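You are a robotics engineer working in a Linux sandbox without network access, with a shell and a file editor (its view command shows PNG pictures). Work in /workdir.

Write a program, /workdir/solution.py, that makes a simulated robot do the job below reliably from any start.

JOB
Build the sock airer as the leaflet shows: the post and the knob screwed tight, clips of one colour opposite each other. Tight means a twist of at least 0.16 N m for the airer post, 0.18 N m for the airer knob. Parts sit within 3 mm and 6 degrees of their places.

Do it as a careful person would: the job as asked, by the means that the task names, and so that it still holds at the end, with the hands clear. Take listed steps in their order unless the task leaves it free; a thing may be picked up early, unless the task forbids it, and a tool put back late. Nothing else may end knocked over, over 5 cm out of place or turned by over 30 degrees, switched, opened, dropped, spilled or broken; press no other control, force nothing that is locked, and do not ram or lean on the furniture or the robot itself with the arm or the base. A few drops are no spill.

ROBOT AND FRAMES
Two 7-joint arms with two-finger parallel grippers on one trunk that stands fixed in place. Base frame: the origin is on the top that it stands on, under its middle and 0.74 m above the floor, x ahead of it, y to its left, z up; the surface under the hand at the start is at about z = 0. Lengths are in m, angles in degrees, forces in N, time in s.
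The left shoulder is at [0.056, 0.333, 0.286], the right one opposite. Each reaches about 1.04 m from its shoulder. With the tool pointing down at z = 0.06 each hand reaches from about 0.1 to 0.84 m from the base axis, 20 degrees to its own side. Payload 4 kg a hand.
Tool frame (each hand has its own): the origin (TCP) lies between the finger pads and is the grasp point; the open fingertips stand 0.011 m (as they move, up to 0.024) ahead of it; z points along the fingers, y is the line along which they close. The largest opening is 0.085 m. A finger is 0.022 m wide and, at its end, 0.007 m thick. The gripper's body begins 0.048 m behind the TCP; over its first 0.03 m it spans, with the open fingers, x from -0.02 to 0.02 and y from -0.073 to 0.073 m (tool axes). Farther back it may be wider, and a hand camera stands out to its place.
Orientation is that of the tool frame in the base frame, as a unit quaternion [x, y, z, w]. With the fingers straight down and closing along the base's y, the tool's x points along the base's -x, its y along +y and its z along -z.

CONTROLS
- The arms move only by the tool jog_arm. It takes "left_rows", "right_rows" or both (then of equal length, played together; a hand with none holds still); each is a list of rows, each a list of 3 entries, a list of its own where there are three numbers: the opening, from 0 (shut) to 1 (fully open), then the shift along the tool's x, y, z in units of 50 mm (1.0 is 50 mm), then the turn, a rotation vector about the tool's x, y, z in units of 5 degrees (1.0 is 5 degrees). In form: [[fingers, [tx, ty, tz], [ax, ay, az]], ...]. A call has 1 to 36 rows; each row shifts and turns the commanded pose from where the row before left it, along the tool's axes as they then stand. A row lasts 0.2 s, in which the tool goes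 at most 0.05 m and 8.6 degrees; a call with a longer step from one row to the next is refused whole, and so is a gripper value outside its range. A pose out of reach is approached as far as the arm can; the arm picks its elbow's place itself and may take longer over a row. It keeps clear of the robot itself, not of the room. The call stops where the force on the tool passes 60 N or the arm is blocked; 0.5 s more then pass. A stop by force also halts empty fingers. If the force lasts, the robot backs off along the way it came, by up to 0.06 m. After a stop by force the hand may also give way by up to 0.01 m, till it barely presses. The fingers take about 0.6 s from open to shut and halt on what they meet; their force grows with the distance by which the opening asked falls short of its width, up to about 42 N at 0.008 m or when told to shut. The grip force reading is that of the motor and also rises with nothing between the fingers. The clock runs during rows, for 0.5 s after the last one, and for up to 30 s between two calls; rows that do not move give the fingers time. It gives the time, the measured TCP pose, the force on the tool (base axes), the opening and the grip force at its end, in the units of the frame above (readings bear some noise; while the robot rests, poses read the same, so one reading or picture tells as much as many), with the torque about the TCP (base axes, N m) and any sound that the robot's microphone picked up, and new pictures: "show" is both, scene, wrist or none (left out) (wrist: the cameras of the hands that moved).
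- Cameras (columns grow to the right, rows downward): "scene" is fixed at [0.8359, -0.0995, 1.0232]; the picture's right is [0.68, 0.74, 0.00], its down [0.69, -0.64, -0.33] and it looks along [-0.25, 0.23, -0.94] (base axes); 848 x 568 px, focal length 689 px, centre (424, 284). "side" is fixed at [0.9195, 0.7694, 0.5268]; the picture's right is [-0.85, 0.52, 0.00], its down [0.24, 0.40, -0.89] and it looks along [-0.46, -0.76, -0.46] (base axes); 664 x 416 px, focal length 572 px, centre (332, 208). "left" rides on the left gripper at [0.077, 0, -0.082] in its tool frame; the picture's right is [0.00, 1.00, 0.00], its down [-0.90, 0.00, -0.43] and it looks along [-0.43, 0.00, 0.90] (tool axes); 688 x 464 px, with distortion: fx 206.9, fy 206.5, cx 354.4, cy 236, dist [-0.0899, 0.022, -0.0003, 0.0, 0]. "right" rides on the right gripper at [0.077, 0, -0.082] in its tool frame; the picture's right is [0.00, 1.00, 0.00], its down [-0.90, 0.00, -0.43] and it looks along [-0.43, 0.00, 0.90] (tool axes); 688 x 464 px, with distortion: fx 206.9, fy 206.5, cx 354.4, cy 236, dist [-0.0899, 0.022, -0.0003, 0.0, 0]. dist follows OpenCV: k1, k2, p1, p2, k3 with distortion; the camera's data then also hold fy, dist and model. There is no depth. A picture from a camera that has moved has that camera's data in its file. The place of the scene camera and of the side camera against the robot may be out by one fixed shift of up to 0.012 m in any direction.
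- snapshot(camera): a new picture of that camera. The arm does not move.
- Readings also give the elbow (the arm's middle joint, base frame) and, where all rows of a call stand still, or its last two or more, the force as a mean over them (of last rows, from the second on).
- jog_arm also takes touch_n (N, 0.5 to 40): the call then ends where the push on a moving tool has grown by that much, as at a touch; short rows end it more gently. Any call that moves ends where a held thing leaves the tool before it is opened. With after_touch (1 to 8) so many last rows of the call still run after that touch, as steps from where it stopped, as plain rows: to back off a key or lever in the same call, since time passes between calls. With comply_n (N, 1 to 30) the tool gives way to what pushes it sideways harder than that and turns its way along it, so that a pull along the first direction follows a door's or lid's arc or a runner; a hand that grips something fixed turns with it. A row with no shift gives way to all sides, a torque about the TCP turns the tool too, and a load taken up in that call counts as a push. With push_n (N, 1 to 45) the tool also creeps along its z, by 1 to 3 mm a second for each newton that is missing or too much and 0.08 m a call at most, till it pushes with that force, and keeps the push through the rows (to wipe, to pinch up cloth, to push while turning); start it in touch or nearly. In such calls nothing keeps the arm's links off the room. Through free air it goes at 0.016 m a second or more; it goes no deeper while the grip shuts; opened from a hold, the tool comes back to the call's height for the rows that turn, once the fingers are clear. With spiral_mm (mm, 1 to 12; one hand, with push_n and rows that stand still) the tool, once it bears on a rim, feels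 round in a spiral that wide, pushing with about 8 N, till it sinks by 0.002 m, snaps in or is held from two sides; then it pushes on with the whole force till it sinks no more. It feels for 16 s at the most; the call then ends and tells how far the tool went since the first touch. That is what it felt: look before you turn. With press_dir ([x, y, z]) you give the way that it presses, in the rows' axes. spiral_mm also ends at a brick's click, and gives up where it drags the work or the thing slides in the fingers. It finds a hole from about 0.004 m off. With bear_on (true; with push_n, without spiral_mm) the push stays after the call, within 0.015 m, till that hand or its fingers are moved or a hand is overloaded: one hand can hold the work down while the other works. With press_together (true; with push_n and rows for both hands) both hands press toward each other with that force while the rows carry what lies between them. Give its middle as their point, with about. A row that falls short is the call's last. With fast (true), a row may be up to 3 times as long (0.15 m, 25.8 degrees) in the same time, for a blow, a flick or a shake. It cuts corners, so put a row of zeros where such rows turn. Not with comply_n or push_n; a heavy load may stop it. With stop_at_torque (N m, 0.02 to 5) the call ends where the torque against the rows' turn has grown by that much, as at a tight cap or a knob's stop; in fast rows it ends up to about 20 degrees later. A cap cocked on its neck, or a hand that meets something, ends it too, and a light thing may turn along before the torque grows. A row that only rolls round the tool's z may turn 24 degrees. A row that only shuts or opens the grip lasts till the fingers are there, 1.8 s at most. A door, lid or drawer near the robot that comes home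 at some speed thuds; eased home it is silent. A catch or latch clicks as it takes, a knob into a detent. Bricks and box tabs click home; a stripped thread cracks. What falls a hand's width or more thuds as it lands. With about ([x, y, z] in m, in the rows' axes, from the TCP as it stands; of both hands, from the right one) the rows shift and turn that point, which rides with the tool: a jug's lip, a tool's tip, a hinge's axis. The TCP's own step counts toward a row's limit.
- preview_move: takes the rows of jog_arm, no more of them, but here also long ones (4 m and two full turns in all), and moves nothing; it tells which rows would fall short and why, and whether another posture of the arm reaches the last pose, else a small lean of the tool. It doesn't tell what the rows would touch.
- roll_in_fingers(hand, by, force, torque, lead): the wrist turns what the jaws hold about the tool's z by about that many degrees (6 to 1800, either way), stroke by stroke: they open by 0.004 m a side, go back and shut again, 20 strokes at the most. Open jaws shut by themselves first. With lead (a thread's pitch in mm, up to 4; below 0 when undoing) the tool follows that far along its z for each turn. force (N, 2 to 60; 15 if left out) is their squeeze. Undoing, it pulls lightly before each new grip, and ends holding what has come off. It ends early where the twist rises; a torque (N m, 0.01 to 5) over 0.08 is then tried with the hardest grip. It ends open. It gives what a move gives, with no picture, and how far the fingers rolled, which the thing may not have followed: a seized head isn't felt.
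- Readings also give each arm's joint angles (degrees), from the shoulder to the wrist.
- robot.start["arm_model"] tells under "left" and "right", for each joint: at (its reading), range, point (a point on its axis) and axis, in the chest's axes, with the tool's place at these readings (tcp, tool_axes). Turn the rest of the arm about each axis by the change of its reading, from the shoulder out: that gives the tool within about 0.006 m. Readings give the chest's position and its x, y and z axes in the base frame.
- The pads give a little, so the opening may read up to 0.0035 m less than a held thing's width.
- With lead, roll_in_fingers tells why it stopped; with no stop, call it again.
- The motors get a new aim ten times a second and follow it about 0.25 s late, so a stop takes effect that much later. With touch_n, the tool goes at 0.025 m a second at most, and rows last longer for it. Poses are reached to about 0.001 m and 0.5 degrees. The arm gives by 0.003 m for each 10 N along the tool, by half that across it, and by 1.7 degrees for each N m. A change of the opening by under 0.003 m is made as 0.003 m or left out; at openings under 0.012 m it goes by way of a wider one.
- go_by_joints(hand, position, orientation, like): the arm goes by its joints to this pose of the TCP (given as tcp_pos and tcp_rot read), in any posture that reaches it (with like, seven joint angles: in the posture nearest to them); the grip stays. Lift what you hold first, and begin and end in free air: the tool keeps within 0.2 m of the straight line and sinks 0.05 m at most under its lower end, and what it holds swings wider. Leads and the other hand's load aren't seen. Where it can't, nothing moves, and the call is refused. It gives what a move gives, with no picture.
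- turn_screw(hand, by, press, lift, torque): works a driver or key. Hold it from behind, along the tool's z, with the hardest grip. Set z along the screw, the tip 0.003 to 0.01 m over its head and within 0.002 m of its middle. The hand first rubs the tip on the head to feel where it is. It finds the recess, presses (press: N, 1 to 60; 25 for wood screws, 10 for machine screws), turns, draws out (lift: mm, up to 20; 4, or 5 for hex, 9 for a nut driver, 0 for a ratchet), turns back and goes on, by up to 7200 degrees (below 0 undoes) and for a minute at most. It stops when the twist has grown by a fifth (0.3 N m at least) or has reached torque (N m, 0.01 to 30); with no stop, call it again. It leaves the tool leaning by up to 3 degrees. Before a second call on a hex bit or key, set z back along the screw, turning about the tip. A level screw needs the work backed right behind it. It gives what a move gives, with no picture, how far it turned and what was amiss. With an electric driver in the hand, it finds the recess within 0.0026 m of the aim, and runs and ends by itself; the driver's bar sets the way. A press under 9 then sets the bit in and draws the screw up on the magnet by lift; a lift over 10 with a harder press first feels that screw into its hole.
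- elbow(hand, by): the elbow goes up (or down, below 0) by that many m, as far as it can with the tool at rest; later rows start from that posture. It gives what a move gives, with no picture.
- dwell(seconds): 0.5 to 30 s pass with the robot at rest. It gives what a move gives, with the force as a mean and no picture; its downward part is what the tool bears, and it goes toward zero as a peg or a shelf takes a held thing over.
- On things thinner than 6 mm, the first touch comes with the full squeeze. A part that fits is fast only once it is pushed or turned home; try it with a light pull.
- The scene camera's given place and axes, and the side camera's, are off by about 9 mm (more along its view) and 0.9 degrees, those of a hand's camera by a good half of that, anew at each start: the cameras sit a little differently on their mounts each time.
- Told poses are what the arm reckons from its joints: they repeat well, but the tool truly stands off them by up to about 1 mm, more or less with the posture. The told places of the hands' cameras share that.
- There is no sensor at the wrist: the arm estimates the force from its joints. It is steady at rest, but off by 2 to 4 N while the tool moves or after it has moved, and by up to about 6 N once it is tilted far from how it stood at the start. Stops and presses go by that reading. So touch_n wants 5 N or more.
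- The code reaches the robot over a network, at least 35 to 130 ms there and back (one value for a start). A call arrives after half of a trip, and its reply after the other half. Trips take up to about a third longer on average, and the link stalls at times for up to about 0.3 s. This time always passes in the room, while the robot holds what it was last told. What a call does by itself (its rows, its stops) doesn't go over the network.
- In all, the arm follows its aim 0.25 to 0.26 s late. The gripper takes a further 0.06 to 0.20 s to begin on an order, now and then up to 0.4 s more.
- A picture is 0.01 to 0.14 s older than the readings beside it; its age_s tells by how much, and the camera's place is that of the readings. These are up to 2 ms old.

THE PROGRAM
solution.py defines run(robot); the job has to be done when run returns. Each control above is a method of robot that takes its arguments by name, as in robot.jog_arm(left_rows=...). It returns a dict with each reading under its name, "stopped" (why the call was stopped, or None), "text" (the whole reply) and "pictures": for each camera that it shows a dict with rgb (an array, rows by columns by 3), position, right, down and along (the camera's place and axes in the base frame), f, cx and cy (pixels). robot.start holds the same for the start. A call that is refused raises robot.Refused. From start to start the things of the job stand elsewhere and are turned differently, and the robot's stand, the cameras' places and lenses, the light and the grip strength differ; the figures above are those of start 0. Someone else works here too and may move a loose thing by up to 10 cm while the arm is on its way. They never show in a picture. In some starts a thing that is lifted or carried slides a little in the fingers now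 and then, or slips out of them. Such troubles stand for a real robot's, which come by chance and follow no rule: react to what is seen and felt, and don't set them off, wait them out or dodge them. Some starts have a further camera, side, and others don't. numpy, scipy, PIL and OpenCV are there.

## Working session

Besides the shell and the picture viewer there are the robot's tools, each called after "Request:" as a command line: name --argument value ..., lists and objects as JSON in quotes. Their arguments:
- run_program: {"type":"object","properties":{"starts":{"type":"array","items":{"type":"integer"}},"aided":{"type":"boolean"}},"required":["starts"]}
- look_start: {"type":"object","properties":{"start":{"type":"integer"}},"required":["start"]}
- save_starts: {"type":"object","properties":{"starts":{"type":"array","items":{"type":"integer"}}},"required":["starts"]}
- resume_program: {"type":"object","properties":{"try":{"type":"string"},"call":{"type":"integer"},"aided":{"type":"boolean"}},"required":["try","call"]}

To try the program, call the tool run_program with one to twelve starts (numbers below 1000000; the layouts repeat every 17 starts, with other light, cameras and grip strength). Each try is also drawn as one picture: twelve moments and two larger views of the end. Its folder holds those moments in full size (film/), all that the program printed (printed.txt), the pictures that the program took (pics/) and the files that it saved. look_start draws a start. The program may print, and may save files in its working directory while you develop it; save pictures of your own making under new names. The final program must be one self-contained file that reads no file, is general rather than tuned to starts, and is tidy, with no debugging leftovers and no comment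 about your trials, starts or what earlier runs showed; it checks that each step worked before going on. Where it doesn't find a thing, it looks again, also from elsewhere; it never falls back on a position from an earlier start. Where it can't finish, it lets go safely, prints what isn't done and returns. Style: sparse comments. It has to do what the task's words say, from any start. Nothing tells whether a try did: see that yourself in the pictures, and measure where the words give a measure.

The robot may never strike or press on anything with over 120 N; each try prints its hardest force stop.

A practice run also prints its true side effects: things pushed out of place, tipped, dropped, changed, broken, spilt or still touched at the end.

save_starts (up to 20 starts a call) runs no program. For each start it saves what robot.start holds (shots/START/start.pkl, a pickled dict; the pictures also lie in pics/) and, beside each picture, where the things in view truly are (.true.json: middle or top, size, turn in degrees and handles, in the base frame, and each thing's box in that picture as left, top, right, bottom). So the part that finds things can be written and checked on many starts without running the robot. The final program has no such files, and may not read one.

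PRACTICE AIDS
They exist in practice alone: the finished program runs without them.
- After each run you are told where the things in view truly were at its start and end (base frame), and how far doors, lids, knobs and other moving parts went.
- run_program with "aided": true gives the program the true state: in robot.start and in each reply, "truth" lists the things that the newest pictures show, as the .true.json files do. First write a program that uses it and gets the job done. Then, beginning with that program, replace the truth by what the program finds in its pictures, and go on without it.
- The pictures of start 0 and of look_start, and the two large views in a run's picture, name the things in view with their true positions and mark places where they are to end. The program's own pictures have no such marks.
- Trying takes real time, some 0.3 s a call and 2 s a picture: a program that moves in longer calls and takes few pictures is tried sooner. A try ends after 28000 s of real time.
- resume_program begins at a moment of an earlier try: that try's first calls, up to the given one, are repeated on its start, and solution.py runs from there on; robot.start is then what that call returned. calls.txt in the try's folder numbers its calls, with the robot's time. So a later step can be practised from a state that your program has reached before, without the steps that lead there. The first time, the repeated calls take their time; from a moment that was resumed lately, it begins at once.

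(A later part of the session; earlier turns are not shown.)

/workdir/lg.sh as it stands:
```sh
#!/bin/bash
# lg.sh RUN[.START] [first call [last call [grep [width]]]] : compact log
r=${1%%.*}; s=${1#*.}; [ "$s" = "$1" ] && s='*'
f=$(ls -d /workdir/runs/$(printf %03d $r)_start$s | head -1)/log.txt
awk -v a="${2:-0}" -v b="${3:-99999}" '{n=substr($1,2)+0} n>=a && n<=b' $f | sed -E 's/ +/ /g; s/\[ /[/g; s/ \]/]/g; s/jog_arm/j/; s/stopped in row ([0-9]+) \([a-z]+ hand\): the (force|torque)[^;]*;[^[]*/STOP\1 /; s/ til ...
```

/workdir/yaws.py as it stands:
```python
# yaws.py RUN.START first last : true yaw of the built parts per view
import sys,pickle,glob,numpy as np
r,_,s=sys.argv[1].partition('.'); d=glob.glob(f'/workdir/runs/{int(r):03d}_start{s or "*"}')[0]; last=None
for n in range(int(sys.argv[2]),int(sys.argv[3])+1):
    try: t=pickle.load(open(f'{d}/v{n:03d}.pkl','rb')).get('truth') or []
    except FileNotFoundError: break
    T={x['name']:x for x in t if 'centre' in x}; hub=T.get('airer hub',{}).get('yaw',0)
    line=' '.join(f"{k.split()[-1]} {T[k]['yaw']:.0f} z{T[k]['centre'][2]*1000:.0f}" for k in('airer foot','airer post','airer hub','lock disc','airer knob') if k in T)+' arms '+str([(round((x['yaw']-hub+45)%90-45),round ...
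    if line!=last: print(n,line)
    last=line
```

```bash
cd /workdir; for r in 32.18 32.19 32.20 32.21 32.25 32.30 32.32 33.23 33.26 33.27 33.29 33.33 33.47; do n=$(./lg.sh $r 0 9999 'STEP 11' | sed -E 's/.* p([0-9]+)\].*/\1/'); echo "== $r"; python3 yaws.py $r $n $((n+6)) | cut -c1-150; done; python3 yaws.py 33.26 108 114
```

```text
== 32.18
69 foot -170 z21 post -89 z100 hub 91 z128 disc 140 z154 knob -80 z181 arms [(0, 132), (0, 132), (0, 132), (0, 132)]
71 foot -170 z21 post -87 z100 hub 93 z128 disc 133 z153 knob -76 z177 arms [(0, 134), (0, 134), (0, 134), (0, 134)]
72 foot 173 z21 post -106 z100 hub 74 z128 disc 114 z153 knob -117 z177 arms [(0, 134), (0, 134), (1, 134), (0, 134)]
== 32.19
68 foot 162 z21 post -94 z100 hub 97 z128 disc 82 z154 knob 135 z181 arms [(0, 132), (0, 132), (0, 132), (0, 132)]
70 foot 162 z21 post -93 z100 hub 97 z128 disc 73 z153 knob 136 z177 arms [(0, 134), (0, 134), (0, 134), (1, 134)]
71 foot 135 z21 post -120 z100 hub 70 z128 disc 45 z153 knob 78 z177 arms [(0, 134), (0, 134), (0, 134), (0, 134)]
== 32.20
70 foot -156 z21 post -73 z100 hub -172 z128 disc -120 z154 knob -85 z181 arms [(0, 132), (0, 132), (0, 132), (0, 132)]
72 foot -156 z21 post -73 z100 hub -172 z128 disc -127 z153 knob -83 z177 arms [(-1, 134), (0, 134), (-1, 134), (0, 134)]
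73 foot -156 z21 post -73 z100 hub -173 z128 disc -128 z153 knob -102 z177 arms [(0, 134), (1, 134), (0, 134), (0, 134)]
== 32.21
66 foot 95 z21 post -65 z100 hub 14 z128 disc 73 z154 knob 124 z181 arms [(0, 132), (0, 132), (0, 132), (0, 132)]
68 foot 95 z21 post -65 z100 hub 13 z128 disc 60 z153 knob 128 z177 arms [(0, 134), (-1, 134), (1, 134), (1, 134)]
69 foot 88 z21 post -72 z100 hub 7 z128 disc 53 z153 knob 105 z177 arms [(0, 134), (-2, 134), (0, 134), (0, 134)]
== 32.25
69 foot -97 z21 post -71 z100 hub 108 z128 disc 118 z154 knob -83 z181 arms [(0, 132), (0, 132), (0, 132), (0, 132)]
71 foot -98 z21 post -71 z100 hub 107 z128 disc 109 z153 knob -79 z177 arms [(-1, 134), (0, 134), (0, 134), (1, 134)]
72 foot -103 z21 post -76 z100 hub 102 z128 disc 103 z153 knob -105 z177 arms [(-2, 134), (-1, 134), (0, 134), (0, 134)]
74 foot -103 z21 post -76 z100 hub 103 z128 disc 104 z153 knob -104 z177 arms [(-2, 134), (-1, 134), (-1, 134), (0, 134)]
== 32.30
74 foot 157 z21 post -76 z100 hub -93 z128 disc 95 z154 knob 130 z181 arms [(0, 132), (0, 132), (0, 132), (0, 132)]
76 foot 157 z21 post -76 z100 hub -93 z128 disc 92 z153 knob 135 z177 arms [(0, 134), (0, 134), (0, 134), (0, 134)]
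77 foot 143 z21 post -91 z100 hub -108 z128 disc 77 z153 knob 93 z177 arms [(0, 134), (0, 134), (0, 134), (0, 134)]
== 32.32
67 foot 54 z21 post -69 z100 hub 15 z128 disc -124 z154 knob 119 z181 arms [(0, 132), (0, 132), (0, 132), (0, 132)]
69 foot 54 z21 post -69 z100 hub 15 z128 disc -134 z153 knob 123 z177 arms [(0, 134), (0, 134), (0, 134), (0, 134)]
70 foot 53 z21 post -70 z100 hub 14 z128 disc -136 z153 knob 91 z177 arms [(0, 134), (0, 134), (0, 134), (0, 134)]
== 33.23
75 foot 164 z21 post -84 z100 hub 11 z128 disc 39 z154 knob 128 z181 arms [(0, 132), (0, 132), (0, 132), (0, 132)]
77 foot 164 z21 post -84 z100 hub 10 z128 disc 30 z153 knob 132 z177 arms [(0, 134), (0, 134), (0, 134), (-1, 134)]
78 foot 145 z21 post -104 z100 hub -10 z128 disc 10 z153 knob 89 z177 arms [(0, 134), (1, 134), (0, 134), (-1, 134)]
== 33.26
74 foot -103 z21 post -70 z100 hub -173 z128 disc -115 z154 knob 124 z181 arms [(0, 132), (0, 132), (0, 132), (0, 132)]
76 foot -103 z21 post -70 z100 hub -173 z128 disc -127 z153 knob 124 z177 arms [(-1, 134), (-3, 134), (-2, 134), (-3, 134)]
77 foot -103 z21 post -70 z100 hub -174 z128 disc -128 z153 knob 99 z177 arms [(0, 134), (-2, 134), (-1, 134), (-2, 134)]
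79 foot -103 z21 post -68 z100 hub -172 z128 disc -126 z153 knob 101 z177 arms [(0, 134), (-2, 134), (-2, 134), (-2, 134)]
80 foot -103 z21 post -66 z100 hub -170 z128 disc -124 z153 knob 103 z177 arms [(0, 134), (-2, 134), (-1, 134), (-2, 134)]
== 33.27
74 foot -64 z21 post -37 z100 hub -166 z128 disc 76 z154 knob 132 z181 arms [(0, 132), (0, 132), (0, 132), (0, 132)]
76 foot -64 z21 post -37 z100 hub -166 z128 disc 68 z153 knob 137 z177 arms [(1, 134), (0, 134), (0, 134), (0, 134)]
77 foot -80 z21 post -54 z100 hub 178 z128 disc 51 z153 knob 95 z177 arms [(0, 134), (0, 134), (-1, 134), (-1, 134)]
== 33.29
81 foot -66 z21 post -60 z100 hub 105 z128 disc 99 z154 knob -82 z181 arms [(0, 132), (0, 132), (0, 132), (0, 132)]
83 foot -66 z21 post -60 z100 hub 105 z128 disc 90 z153 knob -76 z177 arms [(0, 134), (0, 134), (0, 134), (0, 134)]
84 foot -87 z21 post -81 z100 hub 83 z128 disc 69 z153 knob -140 z177 arms [(0, 134), (0, 134), (0, 134), (0, 134)]
== 33.33
78 foot -50 z21 post -86 z100 hub 14 z128 disc 132 z154 knob -82 z181 arms [(0, 132), (0, 132), (0, 132), (0, 132)]
80 foot -50 z21 post -86 z100 hub 14 z128 disc 114 z153 knob -82 z177 arms [(-1, 134), (0, 134), (-1, 134), (0, 134)]
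81 foot -55 z21 post -91 z100 hub 8 z128 disc 108 z153 knob -115 z177 arms [(0, 134), (0, 134), (0, 134), (0, 134)]
== 33.47
80 foot 161 z21 post -83 z100 hub -81 z128 disc 93 z154 knob 137 z181 arms [(0, 132), (0, 132), (0, 132), (0, 132)]
82 foot 161 z21 post -83 z100 hub -81 z128 disc 84 z153 knob 142 z177 arms [(0, 134), (0, 134), (0, 134), (0, 134)]
83 foot 138 z21 post -106 z100 hub -104 z128 disc 61 z153 knob 88 z177 arms [(0, 134), (0, 134), (0, 134), (0, 134)]
108 foot -103 z21 post -66 z100 hub -170 z128 disc -124 z153 knob 103 z177 arms [(0, 134), (-2, 134), (-1, 134), (-2, 134)]
111 foot -103 z21 post -64 z100 hub -168 z128 disc -122 z153 knob 105 z177 arms [(0, 134), (-2, 134), (-1, 134), (-2, 134)]
112 foot -103 z21 post -62 z100 hub -166 z128 disc -120 z153 knob 107 z177 arms [(0, 134), (-2, 134), (-1, 134), (-2, 134)]
```

```bash
cd /workdir && ls && wc -l src/*.py
```

```text
__pycache__
build.py
cal0.py
cal1.py
dev.py
devlib.py
dv.py
ed.py
fix0_left.npy
fix0_right.npy
frozen
kin.py
lay.py
lg.sh
m0_right.npy
mont.py
pics
runs
shots
sim1.py
solution.py
src
src_v1
src_v2
start0
stub.sh
t_bal.py
t_cap.py
t_foot.py
t_knob.py
t_knob2.py
t_knob3.py
t_knob4.py
t_lay.py
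tru.py
view
vis0.py
yaws.py
  371 src/a_core.py
   36 src/b_parts.py
  213 src/c_hand.py
  125 src/d_find.py
  474 src/e_job.py
 1219 total
```

```bash
cd /workdir && cat src/a_core.py src/b_parts.py
```

```text
"""Builds the sock airer. Lengths are in mm, angles in degrees, poses are 4x4 matrices."""
import itertools
from contextlib import suppress
from functools import partial

import cv2
import numpy as np
from scipy.spatial.transform import Rotation

inv = np.linalg.inv
norm = np.linalg.norm


class Trouble(Exception):
    """A step did not work out."""


# ---------------------------------------------------------------- geometry

def frame(at, axes=np.eye(3)):
    pose = np.eye(4)
    pose[:3, :3], pose[:3, 3] = axes, at
    return pose


def shift(x=0.0, y=0.0, z=0.0):
    return frame((x, y, z))


def twist(six):
    return frame(six[:3], Rotation.from_rotvec(np.radians(six[3:])).as_matrix())


def untwist(pose):
    return np.r_[pose[:3, 3], np.degrees(Rotation.from_matrix(pose[:3, :3]).as_rotvec())]


def yaw(angle):
    return twist([0, 0, 0, 0, 0, angle])


def pitch(angle):
    return twist([0, 0, 0, 0, angle, 0])


def place(xy, z, heading=0.0):
    return frame((xy[0], xy[1], z)) @ yaw(heading)


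def carry(pose, points):
    return np.asarray(points) @ pose[:3, :3].T + pose[:3, 3]


def bearing(vector):
    return np.degrees(np.arctan2(vector[1], vector[0]))


def wrap(angle, period=360):
    return (angle + period / 2) % period - period / 2


def tilt(pose):
    return np.degrees(np.arccos(np.clip(pose[2, 2], -1, 1)))


def pointing(at, heading, lean=0.0):
    """Tool pose with the fingers down; the camera trails the heading and a lean raises it."""
    return frame(at) @ yaw(heading) @ pitch(180 + lean)


# ---------------------------------------------------------------- shapes

class Shape:
    """The edges and the bulk of a thing, in its own frame."""

    def __init__(self):
        self.fixed, self.lathes, self.boxes = [np.zeros((0, 6))], [], []

    def line(self, start, end, step=2.0):
        start, run = np.array(start, float), np.subtract(end, start)
        count = max(2, int(norm(run) / step))
        along = np.linspace(1.5, norm(run) - 1.5, count)[:, None] / norm(run)
        self.fixed.append(np.c_[start + along * run, np.tile(run / norm(run), (count, 1))])
        return self

    def loop(self, corners):
        for start, end in zip(corners, corners[1:] + corners[:1]):
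            self.line(start, end)
        return self

    def square(self, x, y, z, half):
        return self.loop([(x + a * half, y + b * half, z) for a, b in ((1, 1), (-1, 1), (-1, -1), (1, -1))])

    @staticmethod
    def circle(radius, z, x=0.0):
        turn = np.linspace(0, 2 * np.pi, int(np.clip(4 * radius, 20, 140)), endpoint=False)
        c, s = np.cos(turn), np.sin(turn)
        return np.c_[x + radius * c, radius * s, z + 0 * c, -s, c, 0 * c]

    def ring(self, radius, z, x=0.0):
        self.fixed.append(self.circle(radius, z, x))
        return self

    def join(self, other, pose):
        """Takes over the fixed edges of another shape."""
        for rows in other.fixed:
            self.fixed.append(np.c_[carry(pose, rows[:, :3]), rows[:, 3:] @ pose[:3, :3].T])
        return self

    def lathe(self, *profile, x=0.0):
        """A round body, given as (radius, z) from the bottom up; its outline counts as edges."""
        self.lathes.append((np.array(profile, float), x))
        return self

    def box(self, low, high):
        self.boxes.append((np.array(low, float), np.array(high, float)))
        return self

    def outline(self, eye):
        for profile, x in self.lathes:
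            off = eye[:2] - (x, 0)
            closed = np.r_[[(0, profile[0, 1])], profile, [(0, profile[-1, 1])]]
            steps = np.diff(closed, axis=0)
            for (radius, z), before, after in zip(profile, steps, steps[1:]):
                rim = self.circle(radius, z, x)
                outward = np.c_[rim[:, 4], -rim[:, 3]] @ off - radius
                facing = [dz * outward - dr * (eye[2] - z) > 0 for dr, dz in (before, after)]
                yield rim[facing[0] != facing[1]]
                if after[1] > 3.5:
                    slope = after[0] / after[1]
                    rise = np.arange(1.5, after[1] - 1, 2.0)
                    r = radius + slope * rise
                    cosine = (r + slope * (eye[2] - z - rise)) / max(norm(off), 1e-6)
                    r, rise, cosine = (v[np.abs(cosine) < 0.98] for v in (r, rise, cosine))
                    for side in (-1, 1):
                        turn = np.arctan2(off[1], off[0]) + side * np.arccos(cosine)
                        c, s = np.cos(turn), np.sin(turn)
                        yield np.c_[x + r * c, r * s, z + rise, slope * c, slope * s, 1 + 0 * c]

    def edges(self, eye):
        """Points and directions of the edges, as far as the eye's place decides on them."""
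        rows = np.concatenate(self.fixed + list(self.outline(eye)))
        return rows[:, :3], rows[:, 3:]

    def contains(self, points, skin=0.25):
        inside = np.zeros(points.shape[:-1], bool)
        for low, high in self.boxes:
            inside |= ((points > low + skin) & (points < high - skin)).all(-1)
        for profile, x in self.lathes:
            limit = np.minimum(*(np.interp(points[..., 2] + dz, profile[:, 1], profile[:, 0], 0, 0)
                                 for dz in (-skin, skin)))
            inside |= np.hypot(points[..., 0] - x, points[..., 1]) < limit - skin
        return inside


def finger_reach(gap):
    """How far the fingertips stand ahead of the TCP."""
    return np.sqrt(57.15 ** 2 - (gap / 2 - 5.6) ** 2) - 32.8


def gripper_shape(gap):
    shape, tip, half = Shape(), finger_reach(gap), gap / 2
    for low, high in ((half - 0.5, half + 9), (-half - 9, -half + 0.5)):
        shape.box((-12, low, -60), (12, high, tip + 0.5))
    for low, high in ((half + 6, half + 17), (-half - 17, -half - 6)):
        shape.box((-10, low, -60), (10, high, tip - 15))
    for low, high in ((half + 1, half + 40), (-half - 40, -half - 1)):
        shape.box((-20, low, -60), (20, high, tip - 42))
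    return shape.box((-22, -75, -130), (22, 75, -47))


# ---------------------------------------------------------------- seeing

TABLE_COLOUR = np.array([100, 120, 108], np.float32)
COLOURS = {  # hue, saturation and value, once the table is balanced to TABLE_COLOUR
    'teal': ((168, 0.33, 25), (196, 1, 999)),
    'yellow': ((46, 0.42, 80), (68, 1, 999)),
    'wood': ((28, 0.30, 70), (46, 0.70, 999)),
    'orange': ((12, 0.42, 70), (44, 1, 999)),
    'blue': ((203, 0.38, 80), (232, 1, 999)),
    'white': ((0, 0, 158), (360, 0.2, 999)),
    'grey': ((172, 0.06, 35), (250, 0.45, 150)),
}
AREA = np.array([(300, -640), (720, 640)])
CELL = 1.5


def camera_pose(picture):
    axes = np.array([picture['right'], picture['down'], picture['along']]).T
    return frame(1000 * np.array(picture['position']), Rotation.from_matrix(axes).as_matrix())


class View:
    """One picture of a hand camera."""

    def __init__(self, picture, bracket, gap, mount):
        self.told = camera_pose(picture)
        self.pose = self.told @ twist(mount)
        self.depth_doubt = 0 if mount.any() else 15
        self.tool = self.told @ inv(bracket)
        self.screens = [(gripper_shape(gap), self.tool)]
        self.focal = np.array([picture['f'], picture.get('fy', picture['f'])])
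        self.centre = np.array([picture['cx'], picture['cy']])
        self.lens = np.array(picture.get('dist', np.zeros(5)), float)
        self.rgb = picture['rgb'].astype(np.float32)
        top = cv2.blur(self.plan(0), (3, 3))[30:220:2, ::2]
        lit = top[top.min(2) > 35]
        if len(lit) > 200:
            green = np.log(lit) @ (-1, 2, -1)
            self.rgb *= TABLE_COLOUR / np.median(lit[np.abs(green - np.sort(green)[int(0.85 * len(lit))]) < 0.07], axis=0)
        smooth = cv2.GaussianBlur(self.rgb, (0, 0), 0.6)
        self.dv, self.du = np.gradient(smooth, axis=(0, 1))
        uu, vv, uv = ((a * b).mean(2) for a, b in ((self.du, self.du), (self.dv, self.dv), (self.du, self.dv)))
        size = np.sqrt(uu + vv) + 1e-3
        self.grain = cv2.GaussianBlur(np.dstack([uu - vv, 2 * uv]) / (size * (size + 7))[..., None], (0, 0), 0.7)

    def pixels(self, points):
        seen = (np.asarray(points) - self.pose[:3, 3]) @ self.pose[:3, :3]
        flat = np.clip(seen[..., :2] / np.maximum(seen[..., 2:], 1.0), -9, 9)
        x, y = flat[..., 0], flat[..., 1]
        k1, k2, p1, p2, k3 = self.lens
        r = x * x + y * y
        gain = 1 + r * (k1 + r * (k2 + r * k3))
        bent = [x * gain + 2 * p1 * x * y + p2 * (r + 2 * x * x), y * gain + p1 * (r + 2 * y * y) + 2 * p2 * x * y]
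        return np.stack(bent, -1) * self.focal + self.centre

    def sample(self, image, pixels):
        pixels = np.clip(pixels, -9, 9999).astype(np.float32)
        return cv2.remap(image, pixels[..., 0], pixels[..., 1], cv2.INTER_CUBIC)

    def plan(self, z):
        """The work area at height z, as seen from above."""
        x, y = np.meshgrid(*(np.arange(low, high, CELL) for low, high in AREA.T), indexing='ij')
        return self.sample(self.rgb, self.pixels(np.dstack([x, y, z + 0 * x])))

    @staticmethod
    def coloured(rgb, colour):
        low, high = COLOURS[colour]
        return cv2.inRange(cv2.cvtColor(np.maximum(rgb, 0), cv2.COLOR_RGB2HSV), low, high)

    def blobs(self, colour, z, least, most):
        """Outlines of the patches of this colour and size (mm2) at height z, largest first."""
        mask = self.coloured(cv2.GaussianBlur(self.plan(z), (0, 0), 0.8), colour)
        mask = cv2.morphologyEx(mask, cv2.MORPH_OPEN, np.ones((2, 2), np.uint8))
        found = cv2.findContours(mask, cv2.RETR_EXTERNAL, cv2.CHAIN_APPROX_NONE)[0]
        found = [c for c in found if least < cv2.contourArea(c) * CELL ** 2 < most]
        found = [AREA[0] + CELL * c[:, 0, ::-1] for c in sorted(found, key=cv2.contourArea, reverse=True)]
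        return [outline for outline in found if norm(outline.mean(0) - self.pose[:2, 3]) < 1.1 * (self.pose[2, 3] - z)]

    def visible(self, points, things):
        eye = self.pose[:3, 3]
        ray = eye - points
        length = norm(ray, axis=1)[:, None]
        way = np.minimum(np.r_[0.7, 1.4, 2.2, 3:20:1.3, 20:300:3.0] / length, 1)
        path = points[:, None] + way[..., None] * ray[:, None]
        pixels = self.pixels(points)
        clear = ((pixels > 6) & (pixels < np.array(self.rgb.shape[1::-1]) - 7)).all(1)
        for shape, pose in self.screens + things:
            clear &= ~shape.contains(carry(inv(pose), path)).any(1)
        return clear

    def edges(self, shape, pose, among):
        """The visible edge points of a shape and their normals in the picture."""
        points, along = shape.edges(carry(inv(pose), self.pose[:3, 3]))
        points, along = carry(pose, points), along @ pose[:3, :3].T
        keep = self.visible(points, [(shape, pose), *among])
        points, along = points[keep], along[keep]
        normal = (self.pixels(points + 0.1 * along) - self.pixels(points))[:, ::-1] * (1, -1)
        return points, normal / (norm(normal, axis=1)[:, None] + 1e-9)

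    def trace(self, points, normal, reach):
        """Where the picture's edges lie near these points, their weight, and their bright side."""
        offsets = np.arange(-reach - 1.5, reach + 1.6, 0.25)
        base = self.pixels(points)
        slope = 0
        for aside in (-0.8, 0, 0.8):
            line = (base + aside * normal[:, ::-1] * (1, -1))[:, None] + offsets[:, None] * normal[:, None]
            slope += (self.sample(self.du, line) * normal[:, :1, None]
                      + self.sample(self.dv, line) * normal[:, 1:, None]) / 3
        size = np.sqrt((slope ** 2).mean(2))
        peaks = (size >= np.roll(size, 1, 1)) & (size >= np.roll(size, -1, 1)) & (np.abs(offsets) <= reach)
        merit = size * peaks * np.exp(-(offsets / reach) ** 2)
        best, rows = merit.argmax(1), np.arange(len(points))
        height = size[rows, best] * (merit.max(1) > 0)
        crest = np.maximum(size - 0.7 * height[:, None], 0) * (np.abs(offsets - offsets[best, None]) < 1.3) + 1e-9
        found = base + ((crest @ offsets) / crest.sum(1))[:, None] * normal
        return found, np.where(height > 2, height / (height + 6), 0), np.sign(slope[rows, best].sum(1))


def oblong(outline):
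    """Middle, heading of the long side, length and width of the box round an outline."""
    middle, sides, angle = cv2.minAreaRect(outline.astype(np.float32))
    return np.array(middle), angle + 90 * (sides[0] < sides[1]), max(sides), min(sides)


def search(shape, pose, views, span, about, among=()):
    """The pose within +-span, along and round the axes of about, whose edges the views show best."""
    seen = []
    for view in views:
        points, normal = view.edges(shape, pose, among)
        every = 1 + len(points) // 130
        points, (u, v) = points[::every], normal[::every].T
        if len(points):
            seen.append((view, carry(inv(about), points), np.c_[u * u - v * v, 2 * u * v]))
    if not seen or not np.any(span):
        return pose
    sweep = np.zeros(6)
    for (view, local, _), axis in itertools.product(seen, np.flatnonzero(span)):
        moved = view.pixels(carry(about @ twist(np.eye(6)[axis]), local)) - view.pixels(carry(about, local))
        sweep[axis] = max(sweep[axis], np.median(norm(moved, axis=1)) * span[axis])
    stride = 1.4
    while np.prod(2 * np.ceil(sweep / stride) + 1) > 20000:
        stride *= 1.1
    counts = np.ceil(sweep / stride).astype(int)
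    grid = np.array(list(itertools.product(*(np.linspace(-s, s, 2 * n + 1) for s, n in zip(span, counts)))))
    turns = Rotation.from_rotvec(np.radians(grid[:, 3:])).as_matrix()
    score = -0.02 * ((grid / np.maximum(span, 1e-9)) ** 2).sum(1)
    for view, local, weights in seen:
        for start in range(0, len(grid), 2000):
            part = slice(start, start + 2000)
            moved = local @ turns[part].transpose(0, 2, 1) + grid[part, None, :3]
            grain = view.sample(view.grain, view.pixels(carry(about, moved)))
            score[part] += (grain * weights).sum((1, 2)) / sum(len(s[1]) for s in seen)
    return about @ twist(grid[score.argmax()]) @ inv(about) @ pose


def fit(shape, pose, views, sigma, span=np.zeros(6), about=None, among=(), mount=None):
    """Fits a shape's edges to the views; gives its pose and the share of the edges that are there.

    sigma is how far the pose may be off along and round the axes of about (the shape's own if left out).
    With mount, the camera's error on its mount is fitted as well, in place.
    """
    about = pose if about is None else about
    sigma, origin = np.array(sigma, float), inv(about) @ pose
    free = np.flatnonzero(sigma)
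    six = untwist(inv(about) @ search(shape, pose, views, np.array(span, float), about, among) @ inv(origin))
    state = np.r_[six[free], 0, [] if mount is None else mount]
    spread = np.r_[sigma[free], 0.3, [] if mount is None else [6, 6, 6, 1, 1, 1]]

    def unpack(state):
        six[free] = state[:len(free)]
        if mount is not None:
            mount[:] = state[-6:]
            for view in views:
                view.pose = view.told @ twist(mount)
        return about @ twist(six) @ origin

    def misses(state):
        pose = unpack(state)
        return np.concatenate([((view.pixels(carry(pose, local)) - found) * normal).sum(1) - state[len(free)] * side
                               for view, local, normal, found, side in traced])

    for reach in (3.5, 2.5, 1.5, 1.25):
        pose, traced, weights = unpack(state), [], []
        for view in views:
            points, normal = view.edges(shape, pose, among)
            if len(points):
                found, weight, side = view.trace(points, normal, reach)
                traced.append((view, carry(inv(pose), points), normal, found, side))
                weights.append(weight)
        if sum(map(len, weights)) < 12:
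            return pose, 0.0
        weights, miss = np.concatenate(weights), misses(state)
        slopes = np.array([(misses(state + 0.01 * unit) - miss) / 0.01 for unit in np.eye(len(state))])
        step = np.zeros(len(state))
        for _ in range(8):
            trust = 500 * len(traced) / len(miss) * weights ** 2 / (1 + (4 * (miss + step @ slopes) / reach) ** 2) ** 1.5
            step = -np.linalg.solve((slopes * trust) @ slopes.T + np.diag(spread ** -2),
                                    slopes @ (trust * miss) + state / spread ** 2)
        state = state + step
    return unpack(state), float(np.mean((weights > 0) & (np.abs(misses(state)) < 0.7)))


# ---------------------------------------------------------------- the parts, z up from their bottom

FLOOR, RACK = 4, 74
BOSS, STUD_TOP, COLLAR, HUB_TOP, ARM_TOP, DISC_TOP, POST_TOP, KNOB_TOP = 28, 42, 118, 138, 148, 158, 172, 197
SOCKET, EYE = 18, 85

FOOT_PROFILE = [(62, 0), (64, 2), (64, 11.5), (61, 14.5), (14, 16.5), (14, BOSS)]
POST_PROFILE = [(10.5, 0), (11, 0.5), (11, 68.2), (14.8, 68.2), (14.8, 88.5), (13.5, 90), (6, 90), (6, 126.7),
                (4.7, 128), (3.7, 128), (3.7, 144)]
CAP_PROFILE = [(12.9, 66), (13, 75.5), (11, 78)]

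FOOT = Shape().lathe(*FOOT_PROFILE, (4.7, BOSS), (4.7, STUD_TOP)).ring(14, BOSS)
POST = Shape().lathe(*POST_PROFILE).ring(11, 18)
HUB = Shape().box((-28, -28, 0), (28, 28, 20)).square(0, 0, 20, 28).square(0, 0, 20, 6.3)
ARM = Shape().box((-6, -6.5, 18), (74, 6.5, 28)).box((-5, -5, 0), (5, 5, 18)).lathe((14, 18), (14, 28), x=EYE)
ARM.ring(9.5, 28, EYE).line((-6, -6.5, 28), (-6, 6.5, 28))
DISC = Shape().lathe((26.8, 0), (26.8, 8.8), (26, 10)).ring(6.25, 10)
KNOB = Shape().lathe((14.5, 0), (15.1, 2.5), (14.9, 19), (13.1, 21)).ring(13.1, 21)
CAP = Shape().lathe(*CAP_PROFILE)
CLIP = Shape().lathe(*CAP_PROFILE).ring(11.3, 78.5).box((-2.5, -5, 0), (2.5, 5, 50))
for side in (-1, 1):
    HUB.square(SOCKET * side, 0, 20, 5.3).square(0, SOCKET * side, 20, 5.3)
    ARM.line((-6, 6.5 * side, 28), (72, 6.5 * side, 28))
    CLIP.line((2.5 * side, -5, 0), (2.5 * side, 5, 0), 1.0)
    CLIP.line((2.5 * side, -5, 0), (6.2 * side, -5, 45), 4.0).line((2.5 * side, 5, 0), (6.2 * side, 5, 45), 4.0)
ARM_SEATS = [yaw(90 * number) @ shift(SOCKET, 0, ARM_TOP - 28) for number in range(4)]


def cross_of(arm_seats):
    """The lock disc and the arms under it, as one shape that stands on the table."""
    shape = Shape().lathe((26.8, ARM_TOP), (26.8, DISC_TOP - 1.2), (26, DISC_TOP))
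    for seat in arm_seats:
        shape.join(ARM, seat)
    return shape
```

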